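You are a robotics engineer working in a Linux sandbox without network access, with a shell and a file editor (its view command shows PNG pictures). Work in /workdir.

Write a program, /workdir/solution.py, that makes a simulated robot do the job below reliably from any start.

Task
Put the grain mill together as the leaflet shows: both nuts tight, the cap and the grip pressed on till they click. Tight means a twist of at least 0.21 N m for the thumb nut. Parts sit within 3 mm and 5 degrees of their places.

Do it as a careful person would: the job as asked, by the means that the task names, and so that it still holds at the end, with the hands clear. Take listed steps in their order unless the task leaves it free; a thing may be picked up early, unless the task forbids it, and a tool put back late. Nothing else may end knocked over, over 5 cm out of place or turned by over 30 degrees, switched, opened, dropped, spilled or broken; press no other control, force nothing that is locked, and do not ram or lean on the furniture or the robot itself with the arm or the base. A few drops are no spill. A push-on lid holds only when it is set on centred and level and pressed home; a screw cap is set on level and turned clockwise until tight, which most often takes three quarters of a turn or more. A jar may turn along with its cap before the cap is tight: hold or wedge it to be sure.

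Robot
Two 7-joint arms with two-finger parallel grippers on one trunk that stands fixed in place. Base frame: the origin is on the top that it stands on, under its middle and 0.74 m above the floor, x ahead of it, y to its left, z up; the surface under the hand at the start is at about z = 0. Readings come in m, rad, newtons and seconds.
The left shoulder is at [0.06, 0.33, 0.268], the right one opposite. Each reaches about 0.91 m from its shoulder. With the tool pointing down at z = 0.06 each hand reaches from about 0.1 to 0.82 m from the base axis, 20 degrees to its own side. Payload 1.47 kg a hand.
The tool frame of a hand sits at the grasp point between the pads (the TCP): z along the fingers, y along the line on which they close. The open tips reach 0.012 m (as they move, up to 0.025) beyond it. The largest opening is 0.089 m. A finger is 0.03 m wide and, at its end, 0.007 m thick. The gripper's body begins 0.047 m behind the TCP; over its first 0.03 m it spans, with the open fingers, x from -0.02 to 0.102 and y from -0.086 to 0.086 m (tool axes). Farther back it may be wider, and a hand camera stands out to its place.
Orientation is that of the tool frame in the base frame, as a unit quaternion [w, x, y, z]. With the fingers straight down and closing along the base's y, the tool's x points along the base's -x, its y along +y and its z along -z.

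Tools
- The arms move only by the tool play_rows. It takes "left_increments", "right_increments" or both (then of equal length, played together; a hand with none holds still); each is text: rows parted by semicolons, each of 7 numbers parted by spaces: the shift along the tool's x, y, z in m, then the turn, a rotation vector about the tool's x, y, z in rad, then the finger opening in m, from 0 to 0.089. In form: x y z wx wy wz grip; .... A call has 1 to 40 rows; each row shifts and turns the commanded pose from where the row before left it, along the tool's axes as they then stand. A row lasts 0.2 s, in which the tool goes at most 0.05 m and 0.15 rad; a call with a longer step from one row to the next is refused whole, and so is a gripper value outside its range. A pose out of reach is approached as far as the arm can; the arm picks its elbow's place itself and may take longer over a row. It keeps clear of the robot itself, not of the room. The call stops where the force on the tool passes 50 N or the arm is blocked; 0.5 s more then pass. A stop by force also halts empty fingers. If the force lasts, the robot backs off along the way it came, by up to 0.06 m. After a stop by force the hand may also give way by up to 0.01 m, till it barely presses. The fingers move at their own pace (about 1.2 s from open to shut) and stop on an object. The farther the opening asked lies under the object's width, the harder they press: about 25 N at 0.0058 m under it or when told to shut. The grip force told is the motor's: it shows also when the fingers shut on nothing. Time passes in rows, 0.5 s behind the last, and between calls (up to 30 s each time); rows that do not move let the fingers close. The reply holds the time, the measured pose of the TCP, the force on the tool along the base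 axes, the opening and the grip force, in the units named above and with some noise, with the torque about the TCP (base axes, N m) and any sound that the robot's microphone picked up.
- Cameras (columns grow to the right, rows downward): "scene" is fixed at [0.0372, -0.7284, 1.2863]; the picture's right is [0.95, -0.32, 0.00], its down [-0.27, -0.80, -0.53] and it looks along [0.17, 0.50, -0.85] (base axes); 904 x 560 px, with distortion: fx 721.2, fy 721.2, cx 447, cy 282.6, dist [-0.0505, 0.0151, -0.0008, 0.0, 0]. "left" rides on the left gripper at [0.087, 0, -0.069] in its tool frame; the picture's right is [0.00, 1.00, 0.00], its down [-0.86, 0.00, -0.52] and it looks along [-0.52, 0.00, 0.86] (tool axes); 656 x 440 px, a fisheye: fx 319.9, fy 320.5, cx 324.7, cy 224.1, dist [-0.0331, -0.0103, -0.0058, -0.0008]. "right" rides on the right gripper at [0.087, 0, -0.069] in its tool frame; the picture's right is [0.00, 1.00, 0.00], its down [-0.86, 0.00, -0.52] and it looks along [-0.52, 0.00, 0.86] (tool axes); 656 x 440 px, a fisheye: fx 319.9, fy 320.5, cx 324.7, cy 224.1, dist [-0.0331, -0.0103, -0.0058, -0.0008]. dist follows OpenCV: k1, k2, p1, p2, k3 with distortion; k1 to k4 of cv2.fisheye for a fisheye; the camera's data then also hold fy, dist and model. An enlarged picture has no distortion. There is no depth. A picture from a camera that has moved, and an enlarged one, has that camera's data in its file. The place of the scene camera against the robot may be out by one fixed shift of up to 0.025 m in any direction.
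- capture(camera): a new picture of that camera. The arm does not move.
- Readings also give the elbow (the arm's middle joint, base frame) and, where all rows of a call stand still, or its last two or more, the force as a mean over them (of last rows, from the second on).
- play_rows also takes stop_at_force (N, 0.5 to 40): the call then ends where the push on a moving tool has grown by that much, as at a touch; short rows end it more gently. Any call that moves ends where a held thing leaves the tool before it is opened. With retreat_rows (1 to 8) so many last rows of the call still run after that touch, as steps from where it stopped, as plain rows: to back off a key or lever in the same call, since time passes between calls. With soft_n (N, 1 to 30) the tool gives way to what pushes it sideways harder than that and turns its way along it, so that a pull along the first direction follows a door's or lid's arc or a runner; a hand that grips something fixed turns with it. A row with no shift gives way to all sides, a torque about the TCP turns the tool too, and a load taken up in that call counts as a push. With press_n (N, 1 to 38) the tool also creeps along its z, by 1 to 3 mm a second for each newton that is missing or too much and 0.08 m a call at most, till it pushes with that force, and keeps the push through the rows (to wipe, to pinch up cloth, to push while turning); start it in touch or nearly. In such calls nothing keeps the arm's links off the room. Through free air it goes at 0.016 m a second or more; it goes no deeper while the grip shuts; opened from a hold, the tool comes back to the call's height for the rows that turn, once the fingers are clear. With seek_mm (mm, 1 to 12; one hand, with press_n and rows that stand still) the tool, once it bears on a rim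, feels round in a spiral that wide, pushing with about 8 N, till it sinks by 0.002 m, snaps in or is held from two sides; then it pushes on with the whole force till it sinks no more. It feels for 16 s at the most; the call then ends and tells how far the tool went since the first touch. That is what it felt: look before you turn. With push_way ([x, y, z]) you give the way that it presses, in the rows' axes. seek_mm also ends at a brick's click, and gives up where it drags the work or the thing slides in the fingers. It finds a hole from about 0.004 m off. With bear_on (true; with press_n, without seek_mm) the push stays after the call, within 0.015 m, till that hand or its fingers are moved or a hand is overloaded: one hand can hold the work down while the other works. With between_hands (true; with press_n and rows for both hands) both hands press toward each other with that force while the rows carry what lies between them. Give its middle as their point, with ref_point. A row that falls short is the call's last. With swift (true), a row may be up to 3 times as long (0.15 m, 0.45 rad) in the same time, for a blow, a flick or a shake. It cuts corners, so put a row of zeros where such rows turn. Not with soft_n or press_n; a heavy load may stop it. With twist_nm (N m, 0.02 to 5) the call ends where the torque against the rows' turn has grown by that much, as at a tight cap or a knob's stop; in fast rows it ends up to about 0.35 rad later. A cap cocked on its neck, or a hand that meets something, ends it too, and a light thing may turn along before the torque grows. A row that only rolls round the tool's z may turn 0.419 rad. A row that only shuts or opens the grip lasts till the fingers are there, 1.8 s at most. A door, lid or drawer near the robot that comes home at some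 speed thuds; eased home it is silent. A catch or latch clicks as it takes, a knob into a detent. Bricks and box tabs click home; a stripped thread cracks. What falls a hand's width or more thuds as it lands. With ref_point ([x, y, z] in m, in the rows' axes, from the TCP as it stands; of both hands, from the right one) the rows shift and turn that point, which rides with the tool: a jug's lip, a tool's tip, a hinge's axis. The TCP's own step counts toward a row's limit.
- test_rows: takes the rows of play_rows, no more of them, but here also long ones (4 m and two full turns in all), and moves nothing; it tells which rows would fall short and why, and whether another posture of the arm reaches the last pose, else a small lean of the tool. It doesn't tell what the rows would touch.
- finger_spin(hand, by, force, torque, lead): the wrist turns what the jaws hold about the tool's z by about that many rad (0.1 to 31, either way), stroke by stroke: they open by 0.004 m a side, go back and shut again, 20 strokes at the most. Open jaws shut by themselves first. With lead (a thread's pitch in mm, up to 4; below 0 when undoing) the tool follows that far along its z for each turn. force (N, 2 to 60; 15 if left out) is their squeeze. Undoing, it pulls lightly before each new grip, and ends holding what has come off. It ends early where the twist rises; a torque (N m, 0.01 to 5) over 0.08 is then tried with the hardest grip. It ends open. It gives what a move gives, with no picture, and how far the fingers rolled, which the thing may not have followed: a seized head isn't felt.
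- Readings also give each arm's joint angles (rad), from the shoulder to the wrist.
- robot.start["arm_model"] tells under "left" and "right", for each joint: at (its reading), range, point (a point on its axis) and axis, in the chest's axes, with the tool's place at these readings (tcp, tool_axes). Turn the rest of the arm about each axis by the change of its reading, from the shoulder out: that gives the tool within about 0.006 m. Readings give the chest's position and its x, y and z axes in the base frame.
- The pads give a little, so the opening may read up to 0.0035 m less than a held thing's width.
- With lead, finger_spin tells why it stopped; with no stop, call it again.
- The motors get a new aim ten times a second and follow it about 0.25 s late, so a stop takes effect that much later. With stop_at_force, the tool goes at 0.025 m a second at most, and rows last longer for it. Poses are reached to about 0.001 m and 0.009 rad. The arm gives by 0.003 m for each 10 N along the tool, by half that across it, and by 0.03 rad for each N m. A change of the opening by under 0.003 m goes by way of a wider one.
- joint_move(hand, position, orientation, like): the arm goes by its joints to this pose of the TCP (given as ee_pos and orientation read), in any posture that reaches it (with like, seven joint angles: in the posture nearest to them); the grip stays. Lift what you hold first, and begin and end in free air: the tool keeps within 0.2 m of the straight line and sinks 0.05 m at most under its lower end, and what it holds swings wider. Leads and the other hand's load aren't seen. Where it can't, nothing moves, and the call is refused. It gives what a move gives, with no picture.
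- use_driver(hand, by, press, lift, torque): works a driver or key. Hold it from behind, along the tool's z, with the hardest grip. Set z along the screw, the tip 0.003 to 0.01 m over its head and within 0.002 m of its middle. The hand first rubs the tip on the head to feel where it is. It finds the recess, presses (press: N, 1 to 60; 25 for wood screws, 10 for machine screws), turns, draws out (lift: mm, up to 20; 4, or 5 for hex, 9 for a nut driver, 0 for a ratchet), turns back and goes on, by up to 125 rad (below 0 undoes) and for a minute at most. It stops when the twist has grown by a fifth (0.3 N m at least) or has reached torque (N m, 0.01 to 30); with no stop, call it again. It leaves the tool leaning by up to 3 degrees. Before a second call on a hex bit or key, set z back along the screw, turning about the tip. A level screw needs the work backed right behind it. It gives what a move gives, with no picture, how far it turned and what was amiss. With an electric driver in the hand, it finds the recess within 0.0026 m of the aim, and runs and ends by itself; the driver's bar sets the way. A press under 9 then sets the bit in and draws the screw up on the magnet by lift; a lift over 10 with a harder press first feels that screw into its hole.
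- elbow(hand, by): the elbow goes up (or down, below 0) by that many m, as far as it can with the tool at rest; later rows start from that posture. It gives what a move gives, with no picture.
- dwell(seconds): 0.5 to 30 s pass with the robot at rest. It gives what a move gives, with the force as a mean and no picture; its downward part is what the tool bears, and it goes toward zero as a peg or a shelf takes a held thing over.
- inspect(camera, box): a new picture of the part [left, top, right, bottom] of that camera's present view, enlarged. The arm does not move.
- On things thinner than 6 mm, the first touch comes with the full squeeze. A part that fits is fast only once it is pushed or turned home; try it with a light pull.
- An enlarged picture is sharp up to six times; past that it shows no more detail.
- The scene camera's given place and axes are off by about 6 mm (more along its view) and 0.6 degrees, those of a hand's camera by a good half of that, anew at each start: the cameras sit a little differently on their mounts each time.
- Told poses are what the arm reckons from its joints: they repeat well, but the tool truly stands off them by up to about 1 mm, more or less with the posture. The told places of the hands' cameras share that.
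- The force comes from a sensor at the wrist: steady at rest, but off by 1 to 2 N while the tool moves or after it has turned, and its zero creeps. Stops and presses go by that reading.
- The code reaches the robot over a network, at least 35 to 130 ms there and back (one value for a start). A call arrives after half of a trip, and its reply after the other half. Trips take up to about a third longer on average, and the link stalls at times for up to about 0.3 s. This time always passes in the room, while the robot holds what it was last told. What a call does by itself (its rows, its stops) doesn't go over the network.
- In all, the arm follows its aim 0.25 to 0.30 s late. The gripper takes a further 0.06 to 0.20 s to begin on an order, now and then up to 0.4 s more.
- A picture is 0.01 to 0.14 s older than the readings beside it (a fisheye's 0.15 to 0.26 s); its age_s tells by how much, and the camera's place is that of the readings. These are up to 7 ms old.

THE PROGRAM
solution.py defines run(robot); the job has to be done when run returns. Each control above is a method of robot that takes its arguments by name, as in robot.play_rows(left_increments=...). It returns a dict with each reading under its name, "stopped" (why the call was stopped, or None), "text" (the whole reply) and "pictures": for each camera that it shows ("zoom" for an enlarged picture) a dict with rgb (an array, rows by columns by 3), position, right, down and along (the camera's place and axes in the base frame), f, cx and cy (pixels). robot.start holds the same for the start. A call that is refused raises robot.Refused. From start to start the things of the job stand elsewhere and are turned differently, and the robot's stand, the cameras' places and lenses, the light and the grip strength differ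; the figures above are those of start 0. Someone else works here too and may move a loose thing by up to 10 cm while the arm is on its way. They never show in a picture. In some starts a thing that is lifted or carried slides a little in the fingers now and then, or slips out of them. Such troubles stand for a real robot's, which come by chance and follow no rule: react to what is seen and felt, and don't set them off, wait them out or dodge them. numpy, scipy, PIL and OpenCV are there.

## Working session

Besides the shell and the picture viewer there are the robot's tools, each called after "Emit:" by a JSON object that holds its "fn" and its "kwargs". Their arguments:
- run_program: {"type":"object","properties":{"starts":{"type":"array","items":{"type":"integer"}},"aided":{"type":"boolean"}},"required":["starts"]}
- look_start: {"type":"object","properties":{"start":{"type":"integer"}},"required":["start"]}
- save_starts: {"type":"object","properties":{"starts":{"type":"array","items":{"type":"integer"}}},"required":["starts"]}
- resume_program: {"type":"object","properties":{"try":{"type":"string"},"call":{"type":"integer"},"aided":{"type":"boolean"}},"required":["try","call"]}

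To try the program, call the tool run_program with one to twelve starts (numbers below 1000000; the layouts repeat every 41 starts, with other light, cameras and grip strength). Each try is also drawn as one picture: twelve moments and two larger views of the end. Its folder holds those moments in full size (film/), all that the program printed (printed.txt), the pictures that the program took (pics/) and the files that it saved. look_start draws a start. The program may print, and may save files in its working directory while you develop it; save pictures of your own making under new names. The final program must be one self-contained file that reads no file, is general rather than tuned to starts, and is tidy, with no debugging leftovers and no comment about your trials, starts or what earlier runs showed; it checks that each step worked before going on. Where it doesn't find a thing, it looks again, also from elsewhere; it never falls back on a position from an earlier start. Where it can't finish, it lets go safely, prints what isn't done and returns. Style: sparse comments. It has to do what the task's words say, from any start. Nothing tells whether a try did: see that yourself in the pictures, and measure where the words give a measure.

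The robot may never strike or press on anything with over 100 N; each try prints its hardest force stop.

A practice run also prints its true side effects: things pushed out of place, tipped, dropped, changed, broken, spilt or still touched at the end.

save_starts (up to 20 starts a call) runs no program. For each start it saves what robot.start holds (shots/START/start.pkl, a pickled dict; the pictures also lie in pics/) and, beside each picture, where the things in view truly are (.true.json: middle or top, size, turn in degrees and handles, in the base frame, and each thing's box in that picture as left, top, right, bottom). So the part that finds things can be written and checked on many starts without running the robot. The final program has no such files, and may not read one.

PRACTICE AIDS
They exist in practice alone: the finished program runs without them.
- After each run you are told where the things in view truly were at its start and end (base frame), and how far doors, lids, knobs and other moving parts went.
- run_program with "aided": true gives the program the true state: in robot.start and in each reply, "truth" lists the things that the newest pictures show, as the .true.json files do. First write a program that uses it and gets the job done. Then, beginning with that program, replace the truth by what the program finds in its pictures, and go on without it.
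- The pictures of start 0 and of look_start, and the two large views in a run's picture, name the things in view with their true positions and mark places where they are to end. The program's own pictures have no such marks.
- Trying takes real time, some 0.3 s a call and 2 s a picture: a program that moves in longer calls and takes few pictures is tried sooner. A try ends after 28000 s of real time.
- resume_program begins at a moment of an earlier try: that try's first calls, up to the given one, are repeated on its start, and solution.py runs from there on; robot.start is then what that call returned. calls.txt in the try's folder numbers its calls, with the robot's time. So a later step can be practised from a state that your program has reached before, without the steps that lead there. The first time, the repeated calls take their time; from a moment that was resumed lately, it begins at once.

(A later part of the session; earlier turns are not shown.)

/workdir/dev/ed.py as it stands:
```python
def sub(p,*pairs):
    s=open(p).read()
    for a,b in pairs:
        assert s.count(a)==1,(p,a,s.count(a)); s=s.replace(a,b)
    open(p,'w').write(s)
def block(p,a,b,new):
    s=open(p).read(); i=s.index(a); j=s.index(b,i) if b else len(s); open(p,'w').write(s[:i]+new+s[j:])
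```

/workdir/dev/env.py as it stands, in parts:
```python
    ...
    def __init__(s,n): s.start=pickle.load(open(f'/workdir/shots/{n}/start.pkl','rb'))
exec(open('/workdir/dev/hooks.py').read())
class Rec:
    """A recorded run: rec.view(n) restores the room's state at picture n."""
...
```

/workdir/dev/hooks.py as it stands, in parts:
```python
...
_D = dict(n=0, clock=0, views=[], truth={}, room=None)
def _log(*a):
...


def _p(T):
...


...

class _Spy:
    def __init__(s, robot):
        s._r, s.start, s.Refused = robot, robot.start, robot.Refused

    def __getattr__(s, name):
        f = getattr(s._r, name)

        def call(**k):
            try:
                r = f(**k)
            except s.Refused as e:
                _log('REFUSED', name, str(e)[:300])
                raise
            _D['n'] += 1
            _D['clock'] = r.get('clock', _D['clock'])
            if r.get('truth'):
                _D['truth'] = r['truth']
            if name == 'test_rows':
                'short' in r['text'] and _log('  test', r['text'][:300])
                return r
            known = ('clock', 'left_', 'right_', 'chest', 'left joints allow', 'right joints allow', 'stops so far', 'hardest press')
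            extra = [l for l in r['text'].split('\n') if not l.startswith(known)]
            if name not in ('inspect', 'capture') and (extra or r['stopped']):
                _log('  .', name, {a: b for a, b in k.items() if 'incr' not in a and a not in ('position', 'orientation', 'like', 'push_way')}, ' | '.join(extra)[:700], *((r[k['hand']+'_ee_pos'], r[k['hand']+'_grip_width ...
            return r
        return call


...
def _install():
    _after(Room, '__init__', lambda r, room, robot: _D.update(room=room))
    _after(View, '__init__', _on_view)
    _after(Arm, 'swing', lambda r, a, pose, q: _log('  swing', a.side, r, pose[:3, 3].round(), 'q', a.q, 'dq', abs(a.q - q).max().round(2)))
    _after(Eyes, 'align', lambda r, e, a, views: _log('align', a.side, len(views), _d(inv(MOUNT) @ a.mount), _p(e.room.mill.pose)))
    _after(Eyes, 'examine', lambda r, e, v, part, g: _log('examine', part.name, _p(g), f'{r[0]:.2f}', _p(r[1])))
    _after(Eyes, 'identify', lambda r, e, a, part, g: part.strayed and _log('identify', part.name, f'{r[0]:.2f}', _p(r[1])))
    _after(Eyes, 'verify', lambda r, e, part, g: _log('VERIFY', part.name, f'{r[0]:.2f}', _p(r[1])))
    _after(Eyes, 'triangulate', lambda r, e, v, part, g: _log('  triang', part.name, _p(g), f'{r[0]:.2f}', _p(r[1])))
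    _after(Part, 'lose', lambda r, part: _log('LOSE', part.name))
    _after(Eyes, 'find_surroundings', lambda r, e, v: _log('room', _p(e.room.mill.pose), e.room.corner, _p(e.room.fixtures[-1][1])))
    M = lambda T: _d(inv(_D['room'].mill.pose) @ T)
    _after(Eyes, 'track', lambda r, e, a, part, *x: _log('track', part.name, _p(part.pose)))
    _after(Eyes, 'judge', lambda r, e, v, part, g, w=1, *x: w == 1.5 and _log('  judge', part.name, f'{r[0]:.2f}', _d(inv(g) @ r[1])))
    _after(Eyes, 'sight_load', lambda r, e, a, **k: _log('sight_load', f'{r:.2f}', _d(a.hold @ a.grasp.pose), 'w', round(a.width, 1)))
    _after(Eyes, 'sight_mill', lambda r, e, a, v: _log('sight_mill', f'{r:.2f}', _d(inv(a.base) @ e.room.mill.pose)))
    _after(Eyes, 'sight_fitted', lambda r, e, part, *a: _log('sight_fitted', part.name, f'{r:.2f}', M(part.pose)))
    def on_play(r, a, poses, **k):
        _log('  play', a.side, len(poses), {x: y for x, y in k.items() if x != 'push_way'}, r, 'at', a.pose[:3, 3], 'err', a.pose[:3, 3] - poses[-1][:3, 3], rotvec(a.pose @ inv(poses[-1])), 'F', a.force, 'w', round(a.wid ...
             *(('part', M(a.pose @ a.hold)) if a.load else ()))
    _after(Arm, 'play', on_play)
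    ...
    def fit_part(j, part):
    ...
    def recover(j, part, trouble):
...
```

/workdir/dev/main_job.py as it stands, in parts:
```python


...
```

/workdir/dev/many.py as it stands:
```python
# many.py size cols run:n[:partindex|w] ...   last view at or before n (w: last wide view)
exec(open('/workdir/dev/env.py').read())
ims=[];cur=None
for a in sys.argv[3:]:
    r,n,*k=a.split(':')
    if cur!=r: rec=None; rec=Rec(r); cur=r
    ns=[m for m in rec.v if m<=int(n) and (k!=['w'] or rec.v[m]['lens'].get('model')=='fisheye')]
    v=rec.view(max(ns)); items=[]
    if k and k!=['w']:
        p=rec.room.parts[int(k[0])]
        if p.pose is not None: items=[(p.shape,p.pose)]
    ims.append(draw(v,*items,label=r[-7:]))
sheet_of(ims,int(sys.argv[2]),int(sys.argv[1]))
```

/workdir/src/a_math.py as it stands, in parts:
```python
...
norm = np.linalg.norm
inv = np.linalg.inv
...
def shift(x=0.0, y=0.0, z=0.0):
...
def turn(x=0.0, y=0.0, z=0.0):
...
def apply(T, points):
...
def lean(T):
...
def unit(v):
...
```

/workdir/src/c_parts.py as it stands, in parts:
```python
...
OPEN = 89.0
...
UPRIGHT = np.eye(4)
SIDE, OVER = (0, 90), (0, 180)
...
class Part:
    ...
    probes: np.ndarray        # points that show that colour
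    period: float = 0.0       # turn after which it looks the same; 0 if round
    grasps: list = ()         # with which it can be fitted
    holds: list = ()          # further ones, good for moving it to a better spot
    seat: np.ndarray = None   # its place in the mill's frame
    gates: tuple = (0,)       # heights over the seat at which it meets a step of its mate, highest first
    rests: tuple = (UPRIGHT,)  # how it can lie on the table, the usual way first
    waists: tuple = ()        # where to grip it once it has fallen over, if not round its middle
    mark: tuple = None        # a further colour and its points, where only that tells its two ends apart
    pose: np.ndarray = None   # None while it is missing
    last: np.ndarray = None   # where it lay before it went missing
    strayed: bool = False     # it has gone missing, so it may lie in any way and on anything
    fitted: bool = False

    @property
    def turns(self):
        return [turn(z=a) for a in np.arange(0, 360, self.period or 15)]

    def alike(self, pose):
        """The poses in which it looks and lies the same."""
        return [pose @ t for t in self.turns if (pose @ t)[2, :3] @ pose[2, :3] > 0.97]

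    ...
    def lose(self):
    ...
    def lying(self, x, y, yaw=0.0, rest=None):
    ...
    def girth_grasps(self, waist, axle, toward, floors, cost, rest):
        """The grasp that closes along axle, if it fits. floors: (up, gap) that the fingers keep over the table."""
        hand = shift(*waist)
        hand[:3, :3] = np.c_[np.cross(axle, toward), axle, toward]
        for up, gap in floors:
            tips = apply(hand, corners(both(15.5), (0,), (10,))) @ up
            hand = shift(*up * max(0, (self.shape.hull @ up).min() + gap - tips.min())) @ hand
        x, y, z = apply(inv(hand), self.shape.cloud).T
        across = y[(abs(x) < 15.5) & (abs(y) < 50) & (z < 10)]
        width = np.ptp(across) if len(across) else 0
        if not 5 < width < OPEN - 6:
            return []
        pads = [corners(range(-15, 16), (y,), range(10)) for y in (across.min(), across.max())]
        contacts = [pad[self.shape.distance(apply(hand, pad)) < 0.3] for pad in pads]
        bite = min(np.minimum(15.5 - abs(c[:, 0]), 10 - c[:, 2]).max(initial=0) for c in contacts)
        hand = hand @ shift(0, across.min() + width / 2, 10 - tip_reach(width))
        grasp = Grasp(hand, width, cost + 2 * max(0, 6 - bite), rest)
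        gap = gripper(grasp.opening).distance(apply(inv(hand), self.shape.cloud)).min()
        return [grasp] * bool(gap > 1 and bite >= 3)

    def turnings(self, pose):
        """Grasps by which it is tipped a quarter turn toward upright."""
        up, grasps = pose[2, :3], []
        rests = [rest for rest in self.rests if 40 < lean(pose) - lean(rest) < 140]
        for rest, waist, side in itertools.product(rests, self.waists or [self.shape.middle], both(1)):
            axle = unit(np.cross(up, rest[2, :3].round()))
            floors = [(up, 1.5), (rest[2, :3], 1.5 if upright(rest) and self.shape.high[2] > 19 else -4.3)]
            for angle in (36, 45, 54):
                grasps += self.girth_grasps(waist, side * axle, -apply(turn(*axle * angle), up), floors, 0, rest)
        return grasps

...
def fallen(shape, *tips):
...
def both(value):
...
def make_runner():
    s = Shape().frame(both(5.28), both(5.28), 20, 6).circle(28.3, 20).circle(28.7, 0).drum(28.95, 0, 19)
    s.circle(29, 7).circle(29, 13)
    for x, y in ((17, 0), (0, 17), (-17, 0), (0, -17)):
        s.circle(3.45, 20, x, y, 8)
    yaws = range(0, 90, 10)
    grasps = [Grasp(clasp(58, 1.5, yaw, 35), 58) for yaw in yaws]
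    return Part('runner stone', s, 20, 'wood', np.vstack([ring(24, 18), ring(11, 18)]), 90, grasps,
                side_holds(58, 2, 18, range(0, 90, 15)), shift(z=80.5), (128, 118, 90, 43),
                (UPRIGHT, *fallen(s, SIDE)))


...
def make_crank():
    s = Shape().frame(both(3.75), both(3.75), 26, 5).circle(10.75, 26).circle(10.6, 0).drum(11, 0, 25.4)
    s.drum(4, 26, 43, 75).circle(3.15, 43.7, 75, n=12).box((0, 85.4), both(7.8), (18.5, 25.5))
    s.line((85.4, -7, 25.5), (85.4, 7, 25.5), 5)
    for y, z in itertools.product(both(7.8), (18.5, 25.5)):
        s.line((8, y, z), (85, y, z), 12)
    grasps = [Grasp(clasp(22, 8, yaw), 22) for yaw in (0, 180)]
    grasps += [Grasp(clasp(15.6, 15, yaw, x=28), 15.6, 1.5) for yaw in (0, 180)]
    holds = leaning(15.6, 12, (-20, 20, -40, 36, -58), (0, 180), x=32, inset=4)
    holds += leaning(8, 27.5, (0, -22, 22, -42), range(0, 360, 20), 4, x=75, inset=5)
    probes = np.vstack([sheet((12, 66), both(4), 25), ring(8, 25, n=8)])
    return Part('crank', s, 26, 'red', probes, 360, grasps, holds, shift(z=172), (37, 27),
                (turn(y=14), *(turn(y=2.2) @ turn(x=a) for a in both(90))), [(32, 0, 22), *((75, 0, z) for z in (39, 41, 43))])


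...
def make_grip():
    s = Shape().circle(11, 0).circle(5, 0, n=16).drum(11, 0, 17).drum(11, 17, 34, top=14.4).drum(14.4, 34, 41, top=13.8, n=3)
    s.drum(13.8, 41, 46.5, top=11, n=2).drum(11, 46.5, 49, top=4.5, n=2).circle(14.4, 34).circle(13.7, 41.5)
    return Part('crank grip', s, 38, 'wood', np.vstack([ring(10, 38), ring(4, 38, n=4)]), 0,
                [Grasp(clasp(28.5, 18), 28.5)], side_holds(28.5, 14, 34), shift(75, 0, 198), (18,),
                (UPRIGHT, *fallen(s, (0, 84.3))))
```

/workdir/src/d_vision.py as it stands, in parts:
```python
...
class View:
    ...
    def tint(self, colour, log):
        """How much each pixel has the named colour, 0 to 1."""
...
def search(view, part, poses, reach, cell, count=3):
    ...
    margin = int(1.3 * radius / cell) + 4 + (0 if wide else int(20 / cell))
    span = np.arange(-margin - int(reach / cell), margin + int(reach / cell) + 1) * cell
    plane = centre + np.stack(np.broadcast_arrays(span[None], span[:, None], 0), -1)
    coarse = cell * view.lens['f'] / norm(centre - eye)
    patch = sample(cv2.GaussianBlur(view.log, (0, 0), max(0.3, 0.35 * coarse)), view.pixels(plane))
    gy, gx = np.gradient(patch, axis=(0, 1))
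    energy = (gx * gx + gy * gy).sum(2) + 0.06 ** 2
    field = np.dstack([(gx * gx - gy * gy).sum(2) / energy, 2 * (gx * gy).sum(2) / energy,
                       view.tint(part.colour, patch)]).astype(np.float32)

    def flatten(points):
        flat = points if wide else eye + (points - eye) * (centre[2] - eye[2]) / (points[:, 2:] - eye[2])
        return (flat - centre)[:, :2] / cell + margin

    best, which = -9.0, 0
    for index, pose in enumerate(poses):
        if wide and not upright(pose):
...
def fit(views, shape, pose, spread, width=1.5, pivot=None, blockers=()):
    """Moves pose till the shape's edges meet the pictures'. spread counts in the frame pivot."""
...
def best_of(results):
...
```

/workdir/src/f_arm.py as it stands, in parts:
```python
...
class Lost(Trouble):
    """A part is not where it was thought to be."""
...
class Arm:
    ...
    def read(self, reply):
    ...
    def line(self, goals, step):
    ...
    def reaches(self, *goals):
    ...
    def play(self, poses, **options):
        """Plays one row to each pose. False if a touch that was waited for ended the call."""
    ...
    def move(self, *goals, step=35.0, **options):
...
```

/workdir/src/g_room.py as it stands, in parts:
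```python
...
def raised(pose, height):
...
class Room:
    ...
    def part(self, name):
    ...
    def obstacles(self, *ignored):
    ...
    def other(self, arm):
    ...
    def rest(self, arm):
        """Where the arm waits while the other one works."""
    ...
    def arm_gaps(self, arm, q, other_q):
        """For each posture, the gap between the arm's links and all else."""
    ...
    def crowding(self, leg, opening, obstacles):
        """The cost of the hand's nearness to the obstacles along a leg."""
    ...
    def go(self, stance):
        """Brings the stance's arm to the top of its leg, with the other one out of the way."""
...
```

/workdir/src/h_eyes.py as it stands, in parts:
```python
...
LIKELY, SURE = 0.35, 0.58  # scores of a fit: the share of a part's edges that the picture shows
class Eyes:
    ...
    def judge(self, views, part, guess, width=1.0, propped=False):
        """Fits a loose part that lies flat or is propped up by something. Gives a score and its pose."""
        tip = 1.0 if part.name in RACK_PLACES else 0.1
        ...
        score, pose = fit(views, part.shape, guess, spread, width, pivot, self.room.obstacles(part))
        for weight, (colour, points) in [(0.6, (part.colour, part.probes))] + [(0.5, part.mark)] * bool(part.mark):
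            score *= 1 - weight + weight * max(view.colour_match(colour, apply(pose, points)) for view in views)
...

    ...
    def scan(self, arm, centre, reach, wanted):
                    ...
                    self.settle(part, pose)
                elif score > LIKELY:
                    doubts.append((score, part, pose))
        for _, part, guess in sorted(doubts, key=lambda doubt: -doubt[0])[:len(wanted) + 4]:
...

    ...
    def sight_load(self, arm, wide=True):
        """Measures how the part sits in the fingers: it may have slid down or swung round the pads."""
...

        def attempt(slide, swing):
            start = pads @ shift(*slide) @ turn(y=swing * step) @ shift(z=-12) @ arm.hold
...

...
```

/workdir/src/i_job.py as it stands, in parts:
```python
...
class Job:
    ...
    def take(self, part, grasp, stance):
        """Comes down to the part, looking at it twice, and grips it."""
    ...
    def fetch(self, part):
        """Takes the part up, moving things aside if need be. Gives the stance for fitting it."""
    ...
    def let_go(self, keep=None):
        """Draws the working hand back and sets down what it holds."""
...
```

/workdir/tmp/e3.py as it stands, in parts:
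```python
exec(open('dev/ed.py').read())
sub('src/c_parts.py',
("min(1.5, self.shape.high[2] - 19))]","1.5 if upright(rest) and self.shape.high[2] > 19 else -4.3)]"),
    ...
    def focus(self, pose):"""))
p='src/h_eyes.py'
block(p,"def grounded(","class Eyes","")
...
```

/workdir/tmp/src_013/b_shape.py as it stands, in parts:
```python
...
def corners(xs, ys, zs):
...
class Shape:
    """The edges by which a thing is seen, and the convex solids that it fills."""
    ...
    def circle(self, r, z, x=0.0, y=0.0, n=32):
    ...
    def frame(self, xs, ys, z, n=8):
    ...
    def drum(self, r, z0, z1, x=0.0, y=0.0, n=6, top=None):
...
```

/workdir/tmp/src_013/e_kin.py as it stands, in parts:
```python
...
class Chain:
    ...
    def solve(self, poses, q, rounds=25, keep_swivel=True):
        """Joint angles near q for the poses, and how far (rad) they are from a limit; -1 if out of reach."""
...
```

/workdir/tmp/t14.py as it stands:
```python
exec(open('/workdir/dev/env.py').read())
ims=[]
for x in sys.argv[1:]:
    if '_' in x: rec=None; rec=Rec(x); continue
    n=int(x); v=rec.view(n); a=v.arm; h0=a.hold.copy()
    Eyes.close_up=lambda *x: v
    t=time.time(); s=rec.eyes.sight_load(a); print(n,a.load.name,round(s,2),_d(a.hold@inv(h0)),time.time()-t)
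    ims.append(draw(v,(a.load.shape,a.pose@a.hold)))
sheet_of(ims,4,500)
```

View /workdir/tmp/a.png

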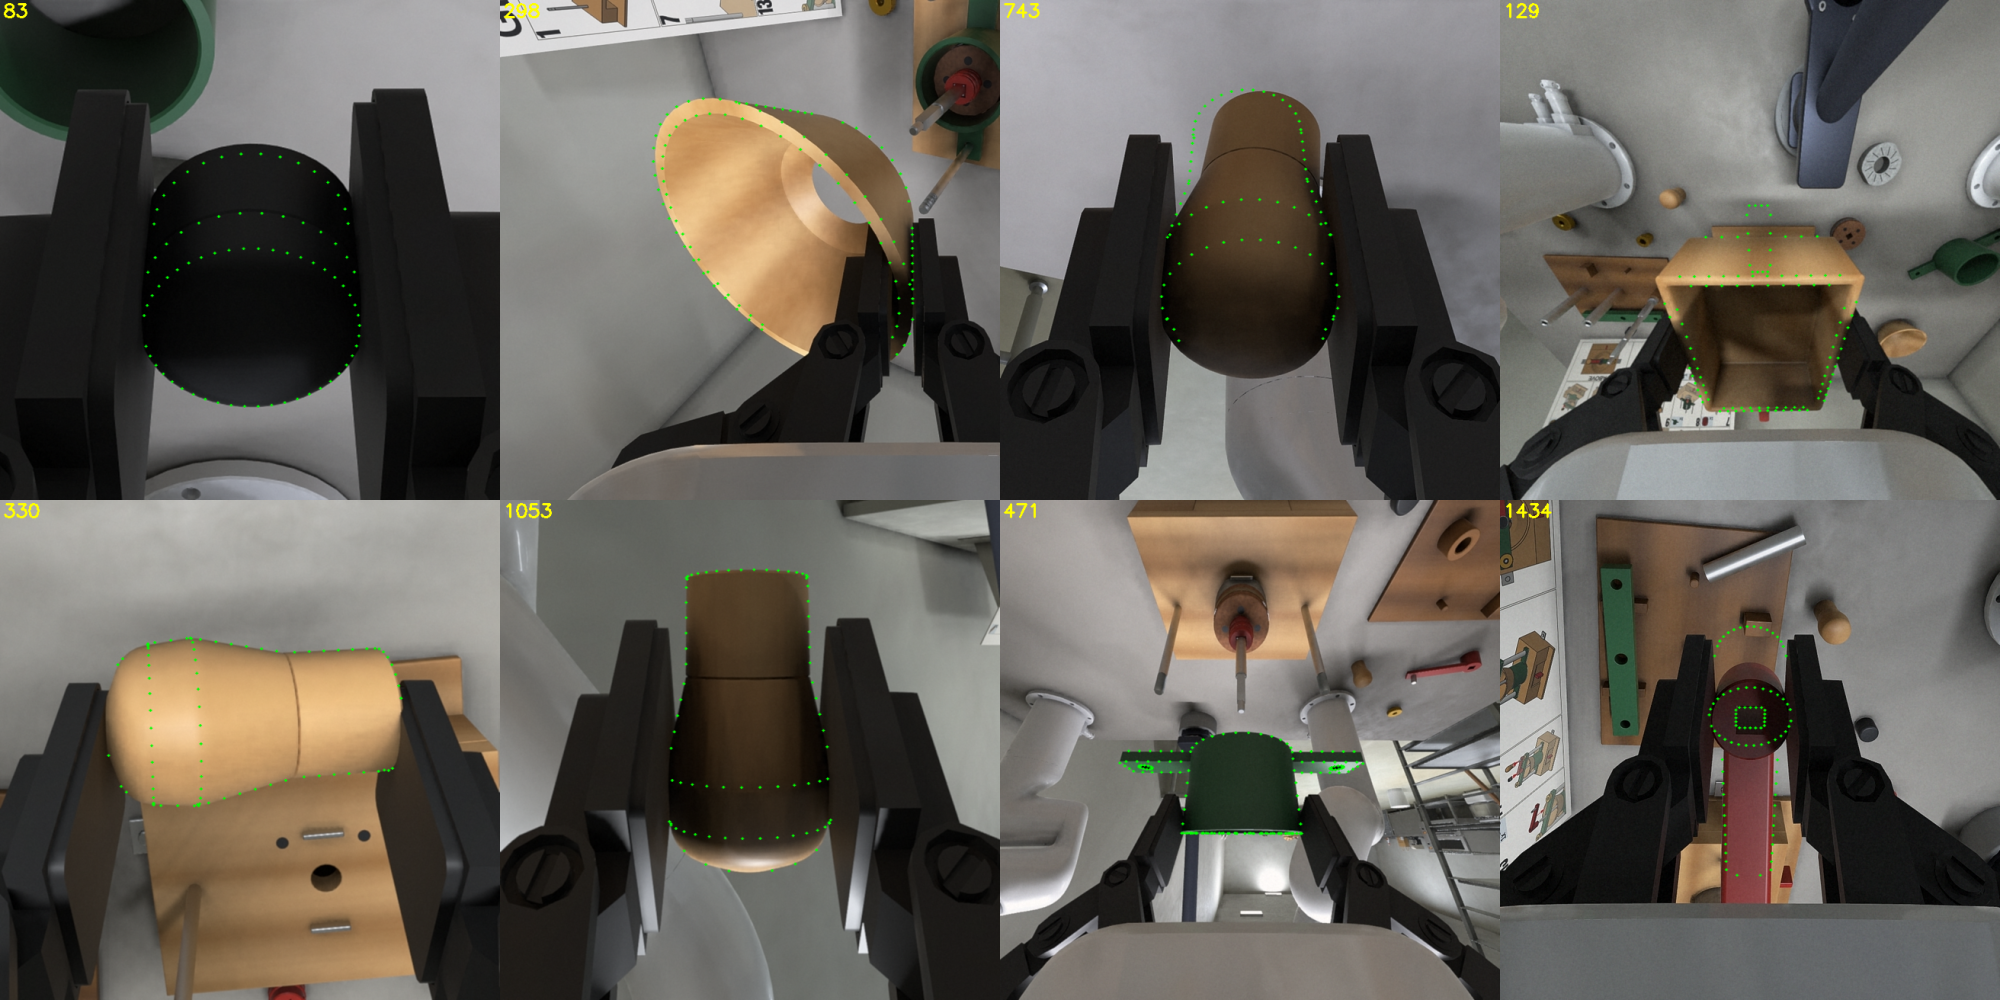

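```bash
cd /workdir && cat > tmp/e4.py <<'EOF'
exec(open('dev/ed.py').read())
p='src/h_eyes.py'
block(p,"        def attempt(slide","        if score > LIKELY:\n            arm.hold",'''        def attempt(slide, swing, roll=0):
            start = pads @ shift(*slide) @ turn(roll, swing) @ shift(z=-12) @ arm.hold
            score, pose = fit([view], part.shape, start, (0.7, 0.3, 0.7, 0.3, 1.5, 1.0), 1.2, pads)
            return score - 0.03 * slide.any() - 0.015 * min(2, abs(swing) / step), pose

        drops, swings = np.arange(0, 10, 3)[:, None] * -arm.pose[2, :3], np.arange(-2, 3) * step
        score, pose = best_of(itertools.starmap(attempt, itertools.product(drops, swings)))
        if wide and score < SURE:
            moves = [*itertools.product(corners(range(-15, 16, 3), (0,), range(0, 25, 3)), 2 * swings),
                     *itertools.product(drops, np.arange(-24, 25, 1.5 * step)),
                     *itertools.product(drops, swings, (-8, -4, 4, 8))]
            better, moved = best_of(itertools.starmap(attempt, moves))
            score, pose = best_of([(score, pose), (better - 0.05, moved)])
''')
sub('src/c_parts.py',("""    s = Shape().circle(11, 0).circle(5, 0, n=16).drum(11, 0, 17).drum(11, 17, 34, top=14.4).drum(14.4, 34, 41, top=13.8, n=3)
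    s.drum(13.8, 41, 46.5, top=11, n=2).drum(11, 46.5, 49, top=4.5, n=2).circle(14.4, 34).circle(13.7, 41.5)
""","""    s = Shape().circle(11, 0).circle(5, 0, n=16).circle(11, 17).circle(14.4, 34).circle(13.7, 41.5)
    s.drum(11, 0, 17).drum(11, 17, 34, top=14.4).drum(14.4, 34, 41, top=13.8, n=3)
    s.drum(13.8, 41, 46.5, top=11, n=2).drum(11, 46.5, 49, top=4.5, n=2)
"""))
EOF
python tmp/e4.py;  python tmp/t14.py 016_start2 743 019_start0 330 1053 019_start8 1434; cp tmp/a.png tmp/b.png; python dev/many.py 500 4 019_start10:1236:w 019_start10:1233:15 019_start8:1430:13 019_start5:520:w; python -c "
import cv2,numpy as np
cv2.imwrite('tmp/a.png',np.vstack([cv2.imread('tmp/b.png'),cv2.imread('tmp/a.png')]))"; python dev/show.py 019_start10 1228 1246 'examine|judge|identify' | cut -c1-200
```

```text
743 crank grip 0.57 [-1.22 -1.66  0.07] [-7.67  1.82 -0.17] 20.474433422088623
330 crank grip 0.58 [ 2.32 -0.3   1.27] [-0.19 -7.34 -1.3 ] 16.463768005371094
1053 crank grip 0.65 [ 1.35 -0.06 -0.76] [-0.01 -2.33  0.43] 0.6195743083953857
1434 crank 0.45 [ 3.33  0.06 -0.07] [  0.09 -21.66   0.44] 14.48543381690979
1228 . play_rows {saf: 4} stopped in row 23 (right hand): force
1228 play right 23 {saf: 4} False err [0.6 0.5 3.2] F [0.1 -0.2 -0.2] w 27.2 part [474.8 -142.2 0.8] [0.2 -0.1 -149.8]
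1229 play right 1 {} True at [167.3 -593.6 29.6] err [0.5 0.5 -0.0] F [0.2 -0.2 0.] w 39.4
1230 play right 5 {} True at [175. -607.3 72.2] err [0.4 0.6 0.5] F [0. -0.2 -0.2] w 39.4
1231 play right 2 {} True at [175.3 -607.2 102.3] err [0.7 0.1 0.4] F [0.1 -0.7 0.1] w 39.4
1232 play right 8 {} True at [174.9 -606.9 288.9] err [0.3 0.4 -0.7] F [-0.2 0.1 -0.3] w 39.4
1232 PLAN crank grip None
1233 swing right True [351. -156. 275.] q [0.47 -0.47 0.06 2.4 0.03 1.3 0.71] dq 0.03
1235 play right 1 {} True at [351. -156.3 275.1] err [0.0 0.1 0.1] F [1. 0.2 -0.7] w 0.0
1236 play right 4 {} True at [351.2 -156.2 137.4] err [0.2 0.2 -0.4] F [1.2 0. -0.8] w 0.0
1237 play right 14 {saf: 3} True at [351.2 -156.1 109.8] err [0.2 0.3 0.0] F [-0.2 0. 0.1] w 0.0
1238 play right 15 {'press_n': 4} True at [395.7 -165.2 83.7] err [0.6 -0.1 -26.1] F [-0.5 0.1 0.] w 0.0
1239 play right 5 {} True at [395.6 -165.2 129.4] err [-0.1 0. 0.7] F [-0.4 0.1 -0.2] w 0.0
1239 TROUBLE crank grip Lost('it lies where no hand can take it') ['_experiment', 'fetch', 'make_room', 'drag']
1240 play right 1 {} True at [395.7 -165.2 129.5] err [0. 0. 0.8] F [-0.7 -0.1 -0.6] w 11.9
1241 play right 2 {} True at [350.9 -155.9 138.2] err [-0.1 0.5 0.4] F [0. 0.4 0.7] w 11.9
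1242 play right 6 {} True at [350.3 -156.2 276.4] err [-0.7 0.2 1.4] F [0.2 0.2 0.5] w 11.9
1243 play right 1 {} True at [350.3 -156.2 276.] err [-0.7 0.2 0.6] F [-0.1 -0.1 0.3] w 88.7
1244 swing right True [396. -165. 300.] q [0.43 -0.36 0.02 2.2 0.01 1.3 0.45] dq 0.02
1245 track crank grip (373.5 -156.5 64.6 h179.1 l70.0)
1245 ===== crank grip
1245 PLAN crank grip None
1246 swing right True [352. -155. 275.] q [0.47 -0.47 0.06 2.4 0.03 1.3 0.71] dq 0.02
```

View /workdir/tmp/a.png

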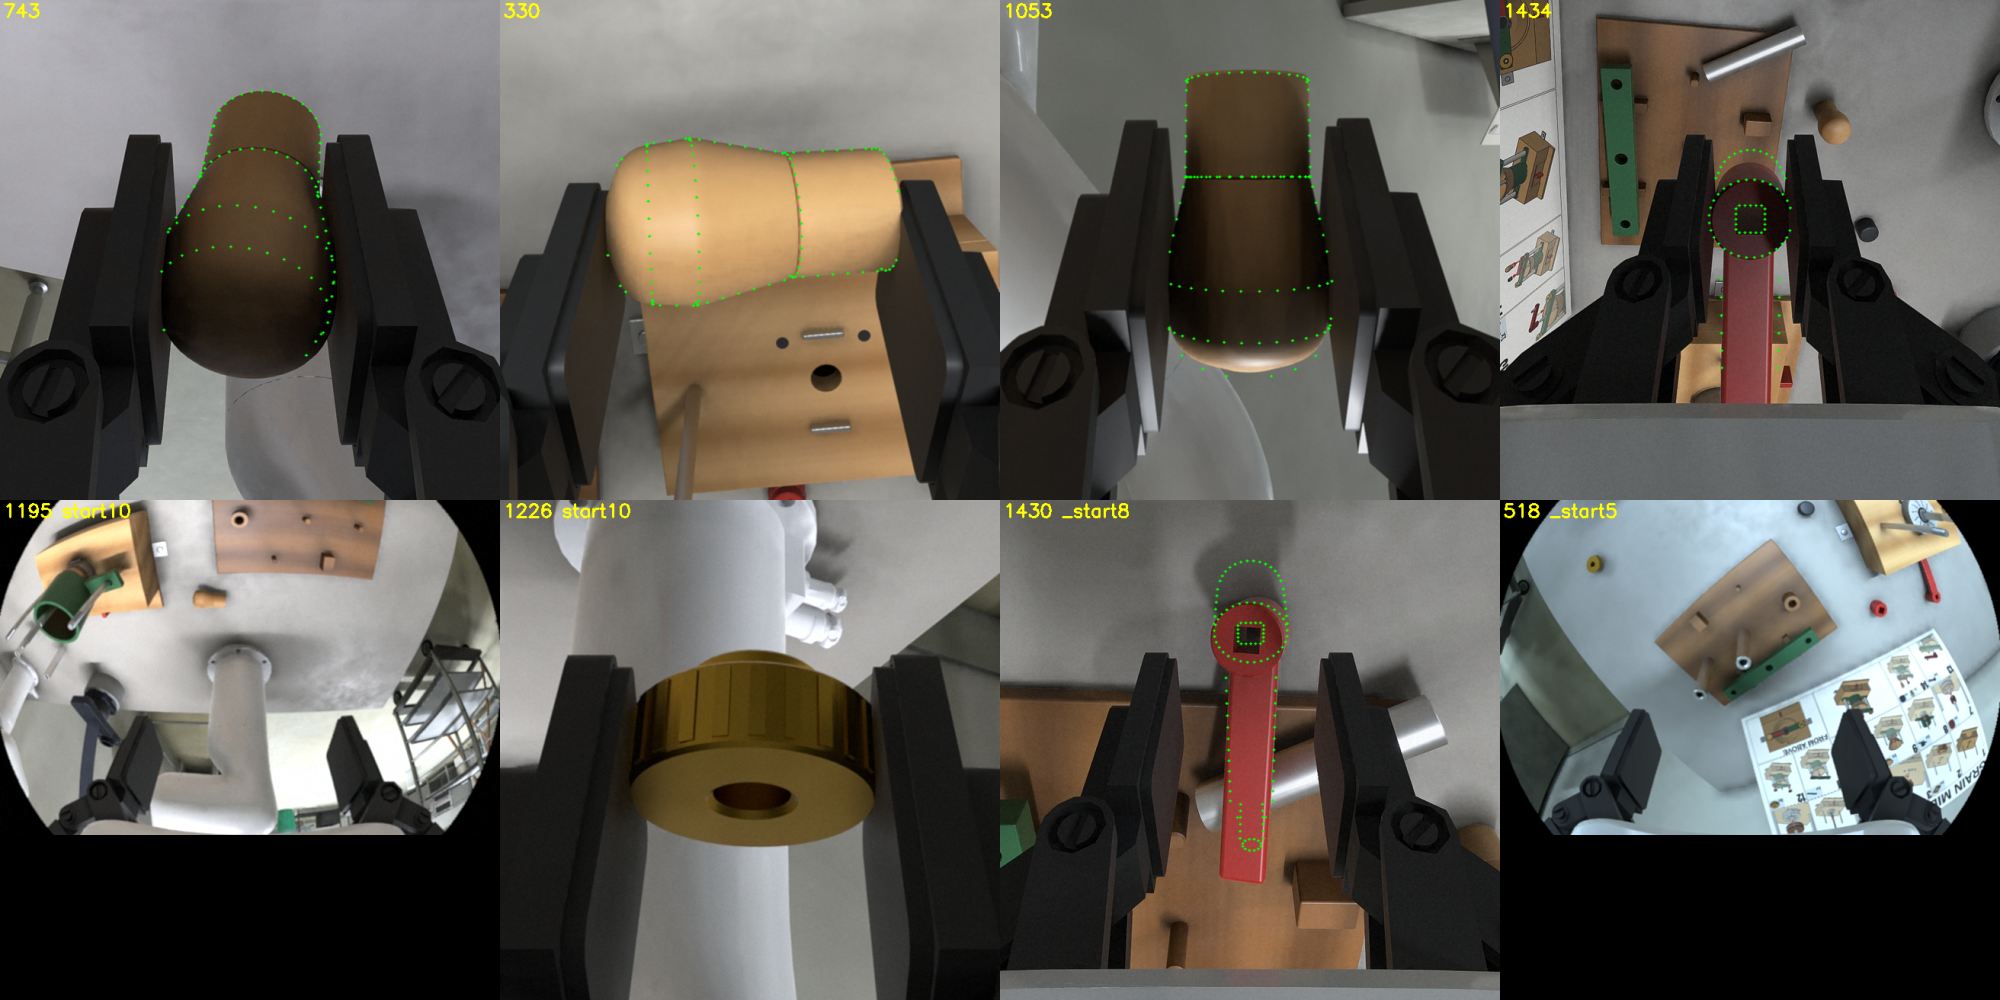

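```bash
cd /workdir && cat > tmp/e5.py <<'EOF'
exec(open('dev/ed.py').read())
sub('src/c_parts.py',
("""    return Part('crank', s, 26, 'red', probes, 360, grasps, holds, shift(z=172), (37, 27),
                (turn(y=14), *(turn(y=2.2) @ turn(x=a) for a in both(90))), [(32, 0, 22), *((75, 0, z) for z in (39, 41, 43))])
""","""    rests = [turn(y=pitch) @ turn(x=roll) for pitch, roll in ((14, 0), (2.2, 90), (2.2, -90), (-12.1, 180))]
    waists = [(32, 0, 22), (0, 0, 3), (0, 0, 7), (75, 0, 39), (75, 0, 41), (75, 0, 43)]
    return Part('crank', s, 26, 'red', probes, 360, grasps, holds, shift(z=172), (37, 27), rests, waists)
"""),
("    s.circle(29, 7).circle(29, 13)\n","    s.circle(29, 7).circle(29, 13).frame(both(5.28), both(5.28), 0, 4)\n"),
("(128, 118, 90, 43),\n                (UPRIGHT, *fallen(s, SIDE)))","(128, 118, 90, 43),\n                (UPRIGHT, *fallen(s, SIDE, OVER)), underside='grey')"),
("    s.line((85.4, -7, 25.5), (85.4, 7, 25.5), 5)\n","    s.line((85.4, -7, 25.5), (85.4, 7, 25.5), 5).frame(both(3.75), both(3.75), 0, 5)\n"),
("    mark: tuple = None  ","    underside: str = ''       # its colour from below, if that differs\n    mark: tuple = None  "),
("    def alike(self","    def hue(self, pose):\n        return self.underside if self.underside and lean(pose) > 135 else self.colour\n\n    def alike(self"),
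("            axle = unit(np.cross(up, rest[2, :3].round()))\n","            axle = unit(np.cross(up, rest[2, :3].round()))\n"),
)
sub('src/d_vision.py',("view.tint(part.colour, patch)","view.tint(part.hue(poses[0]), patch)"))
sub('src/h_eyes.py',("(0.6, (part.colour, part.probes))","(0.6, (part.hue(pose), part.probes))"))
sub('dev/hooks.py',("_log('VERIFY', part.name, f'{r[0]:.2f}', _p(r[1])))","_log('VERIFY', part.name, f'{r[0]:.2f}', _p(r[1]), _tr(part, r[1])))"),
("_log('track', part.name, _p(part.pose)))","_log('track', part.name, _p(part.pose), _tr(part, part.pose)))"),
("class _Spy:","""def _tr(part, pose):
    c = apply(pose, part.shape.middle)
    ts = [t for t in _D['truth'] or () if t['name'] == part.name and 'centre' in t]
    if not ts:
        return ''
    t = min(ts, key=lambda t: norm(np.multiply(t['centre'], 1000) - c))
    return f"TRUE off {(c - np.multiply(t['centre'], 1000)).round()} tilt {t.get('tilt')}"


class _Spy:"""))
EOF
python tmp/e5.py; python tmp/t20.py | grep -E '(crank|bush).*turn'; cat tmp/o1.txt tmp/o2.txt; python - <<'EOF'
exec(open('/workdir/dev/env.py').read())
r=Rec('019_start8'); print(r.v[1430]['truth'] if isinstance(r.v[1430]['truth'],dict) else r.v[1430]['truth'][:2])
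p=make_crank(); P=p.lying(0,0,rest=p.rests[3])
for g in p.turnings(P)[:3]: print(g.pose.round(2),g.width)
EOF
```

```text
crank 90 turn 45:8/1 45:8/4 45:8/6 54:8/1 54:8/2 54:8/6
crank 90 turn 36:8/6 45:8/1 45:8/4 45:8/6 54:8/1 54:8/2 54:8/6
crank 168 turn 
bearing bush 90 turn 36:21/0 45:21/0 54:21/0
bearing bush 180 turn 36:21/6 45:21/6 54:21/2
crank grip 84 turn 36:28/1 45:28/5
0 tab 0 80.5|case[l w76 t20 3]|nut[l w28 t20 7]|nut[l w28 t40 8]|crank[r w16 t20 7] 108 [54]
1 clear crank grip[l w28 t0 1]|tab 6 4.5|crank[r w8 t22 12] 62 [58]
2 clear spindle cap[l w22 t0 2]|tab 6 4.5|stone[l w58 t20 7]|thumb nut dear 10 5|crank[r w16 t36 8] 140 [56]
10 tab 9 80.5|nut[r w28 t40 6]|crank[r w16 t36 6]|grip[r w28 t40 8] 108 [55]
11 clear crank grip[l w28 t0 5]|tab 8 80.5|bush[r w22 t40 7]|case[r w76 t20 3]|stone case dear 8 3|nut[r w28 t40 5]|crank dear 9 3|cap[r w22 t40 14] 168 [64]
[{'name': 'meal drawer', 'centre': [0.342, 0.035, 0.027], 'size': [0.081, 0.142, 0.037], 'yaw': -90.0, 'tilt': 0, 'foot_top_z': [0.008, 0.045]}, {'name': 'bearing bush', 'centre': [0.358, 0.035, 0.062], 'size': [0.022, 0.022, 0.024], 'yaw': -150.0, 'tilt': 0, 'foot_top_z': [0.05, 0.074]}]
```

```bash
cd /workdir && python - <<'EOF'
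exec(open('dev/ed.py').read())
sub('src/c_parts.py',("        up, grasps = pose[2, :3], []\n        rests =","        up, grasps = pose[2, :3] if lean(pose) < 135 else np.array([0, 0, -1.0]), []\n        rests ="))
EOF
python tmp/t20.py | grep -E '(crank|runner).*turn'; cat > tmp/stress2.py <<'EOF'

def _experiment(job, robot):
    room = job.room
    rng = np.random.default_rng(int(abs(robot.start['left_ee_pos'][0]) * 1e4))
    plan = _PLANS[int(rng.integers(len(_PLANS)))] if '_PICK' not in globals() else _PICK(robot)
    drops, old = {room.parts[i]: (n, tilt) for i, n, tilt, _ in plan}, Job.pick
    def pick(j, part, grasp, stance):
        n, tilt = drops.get(part, (0, 0))
        if not n or part is not current:
            return old(j, part, grasp, stance)
        drops[part] = n - 1, tilt
        j.take(part, grasp, stance)
        top, near, hand = stance.leg
        arm = stance.arm
        h = rng.uniform(70, 150) if not tilt else rng.uniform(60, 90)
        arm.move(arm.aim @ inv(hand) @ near, raised(near, hand[2, 3] + h), step=(8, 35))
        for a in rng.permutation([-1, 1]) * rng.uniform(0.5, 1) * tilt if tilt else ():
            goal = arm.aim @ turn(y=a)
            leg = [arm.aim, arm.aim @ turn(y=a / 2), goal]
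            q, slack = arm.chain.solve(goal[None], arm.q[None], 20, False)
            if slack > 0.1 and room.arm_gaps(arm, q, room.other(arm).q) > 30 and room.crowding(leg, OPEN, room.obstacles()) < 1 and arm.reaches(goal):
                arm.move(goal)
                break
        _log('DROP', part.name, round(h), round(lean(arm.pose @ arm.hold)))
        part.pose = None
        part.lose()
        arm.load, arm.grip = None, min(OPEN, arm.clamp + 5)
        if tilt:
            arm.play([arm.aim])
        arm.move(top, step=25)
        arm.trail = []
        raise Lost('it slipped out of the fingers')
    Job.pick = pick
    for i, _, _, fitting in plan:
        trouble, part = None, room.parts[i]
        current = part
        if not fitting and not drops[part][0] and not part.strayed:
            continue
        for _ in range(7):
            try:
                if trouble:
                    job.recover(part, trouble)
                if part.pose is None:
                    print('NOTFOUND', part.name)
                    break
                if not fitting:
                    _log('=====', part.name)
                    job.fetch(part)
                    _log('FETCHED', job.eyes.sight_load(room.active), _tr(part, part.pose))
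                    job.let_go()
                else:
                    job.fit_part(part)
                break
            except Trouble as error:
                trouble = error
            except Exception as error:
                _log(_tb.format_exc())
                print('CRASH', part.name, repr(error)[:80])
                trouble = Lost('crash')
        else:
            print('GAVEUP', part.name, trouble)
            with contextlib.suppress(Trouble):
                job.let_go()
        if fitting and not part.fitted:
            break
        if part.pose is None:
            part.pose = shift(-2000, 0, 0)
    room.go(room.rest(room.active))
    print('END', sum(p.fitted for p in room.parts))
EOF
echo '
_PLANS = [[(1, 0, 0, True), (2, 0, 0, True), (3, 1, 0, True), (4, 0, 0, True), (8, 1, 0, False), (9, 0, 0, False)]]' > tmp/pa.py
echo '
_PLANS = [[(i, 1, 55, False) for i in (13, 11, 15, 14, 1, 5, 4, 2)]]' > tmp/pb.py
./build.sh dev/hooks.py tmp/stress2.py tmp/pa.py dev/main_job.py; sleep 560; cat tmp/o1.txt tmp/o2.txt
```

```text
crank 90 turn 45:8/1 45:8/4 45:8/6 54:8/1 54:8/2 54:8/6
crank 90 turn 36:8/6 45:8/1 45:8/4 45:8/6 54:8/1 54:8/2 54:8/6
crank 168 turn 38:22/0 38:57/6
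crank grip 84 turn 36:28/1 45:28/5
2231 solution.py
0 tab 0 80.5|case[l w76 t20 3]|nut[l w28 t20 7]|nut[l w28 t40 8]|crank[r w16 t20 7] 108 [54]
1 clear crank grip[l w28 t0 1]|tab 6 4.5|crank[r w8 t22 12] 62 [58]
2 clear spindle cap[l w22 t0 2]|tab 6 4.5|stone[l w58 t20 7]|thumb nut dear 10 5|crank[r w16 t36 8] 140 [56]
3 drawer[l w4 t0 2]|meal drawer dear 5 21|tab 13 4.5|stone[l w58 t40 5]|runner stone dear 7 2|feed worm dear 8 6|nut[r w28 t40 12]|thumb nut dear 8 5|cap[l w22 t20 8]|grip[l w28 t20 5] 173 [70]
4 clear thumb nut[r w28 t20 3]|clear crank[r w22 t0 1]|tab 0 80.5|bed stone dear 8 5|thumb nut dear 8 5|cap[l w22 t20 5] 78 [51]
5 clear thumb nut[l w28 t0 0]|tab 2 80.5|case[l w76 t20 2]|thumb nut dear 9 5|crank[r w16 t20 6]|grip[l w28 t20 7] 88 [49]
6 clear crank[r w8 t0 8]|tab 7 80.5|bush[r w22 t40 9]|stone[r w58 t40 15]|nut[r w28 t20 2]|nut[r w28 t40 7]|grip[l w28 t20 10] 140 [58]
7 clear bed stone[r w58 t20 5]|tab 6 80.5|nut[l w28 t20 4]|nut[l w28 t40 7]|grip[r w28 t20 6]|crank grip dear 12 0 108 [59]
8 clear bearing bush[r w22 t0 0]|tab 0 80.5|stone[r w58 t20 6]|nut[l w28 t20 7]|crank grip dear 10 0 90 [56]
10 tab 9 80.5|nut[r w28 t40 6]|crank[r w16 t36 6]|grip[r w28 t40 8] 108 [55]
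11 clear crank grip[l w28 t0 5]|tab 8 80.5|bush[r w22 t40 7]|case[r w76 t20 3]|stone case dear 8 3|nut[r w28 t40 5]|crank dear 9 3|cap[r w22 t40 14] 168 [64]
12 clear crank[r w16 t40 11]|tab 7 80.5|stone[r w58 t20 4]|stone[r w58 t35 6]|runner stone dear 8 2|feed worm dear 8 6|nut[r w28 t20 2]|cap[r w22 t40 7] 165 [56]
13 clear bed stone[l w58 t0 3]|tab 3 80.5|crank[r w16 t36 13]|cap[r w22 t40 8]|grip[r w28 t40 7] 86 [53]
14 clear thumb nut[l w28 t0 0]|tab 1 80.5|stone[r w52 t20 5]|stone case dear 9 2|nut[r w28 t20 8]|crank dear 10 2|cap[l w22 t20 5] 107 [61]
15 clear crank[l w8 t0 8]|tab 5 80.5|stone[l w58 t40 4]|nut[l w28 t20 3]|spindle cap dear 13 1|grip[r w28 t40 7] 81 [46]
16 clear bearing bush[r w22 t0 0]|clear crank[l w22 t0 1]|tab 0 80.5|nut[r w28 t40 7] 84 [53]
17 clear runner stone[l w58 t0 1]|tab 0 80.5|bearing bush dear 11 8|nut[l w28 t20 5]|cap[r w22 t40 8]|grip[l w28 t20 7] 102 [54]
18 clear thumb nut[l w28 t40 6]|clear spindle cap[r w22 t20 3]|tab 9 80.5|stone[l w58 t40 9]|crank dear 9 3 81 [48]
```

```bash
cd /workdir && python - <<'EOF'
exec(open('dev/ed.py').read())
sub('src/c_parts.py',("        if not 5 < width < OPEN - 6:\n","        if width < 5 or abs(across).max() > 41:\n"))
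EOF
./build.sh dev/hooks.py tmp/stress2.py tmp/pa.py dev/main_job.py; sleep 30; tail -qn1 tmp/o1.txt tmp/o2.txt
```

```text
2231 solution.py
8 clear bearing bush[r w22 t0 0]|tab 0 80.5|stone[r w58 t20 6]|nut[l w28 t20 7]|crank grip dear 10 0 90 [56]
18 clear thumb nut[l w28 t40 6]|clear spindle cap[r w22 t20 3]|tab 9 80.5|stone[l w58 t40 9]|crank dear 9 3 81 [48]
```

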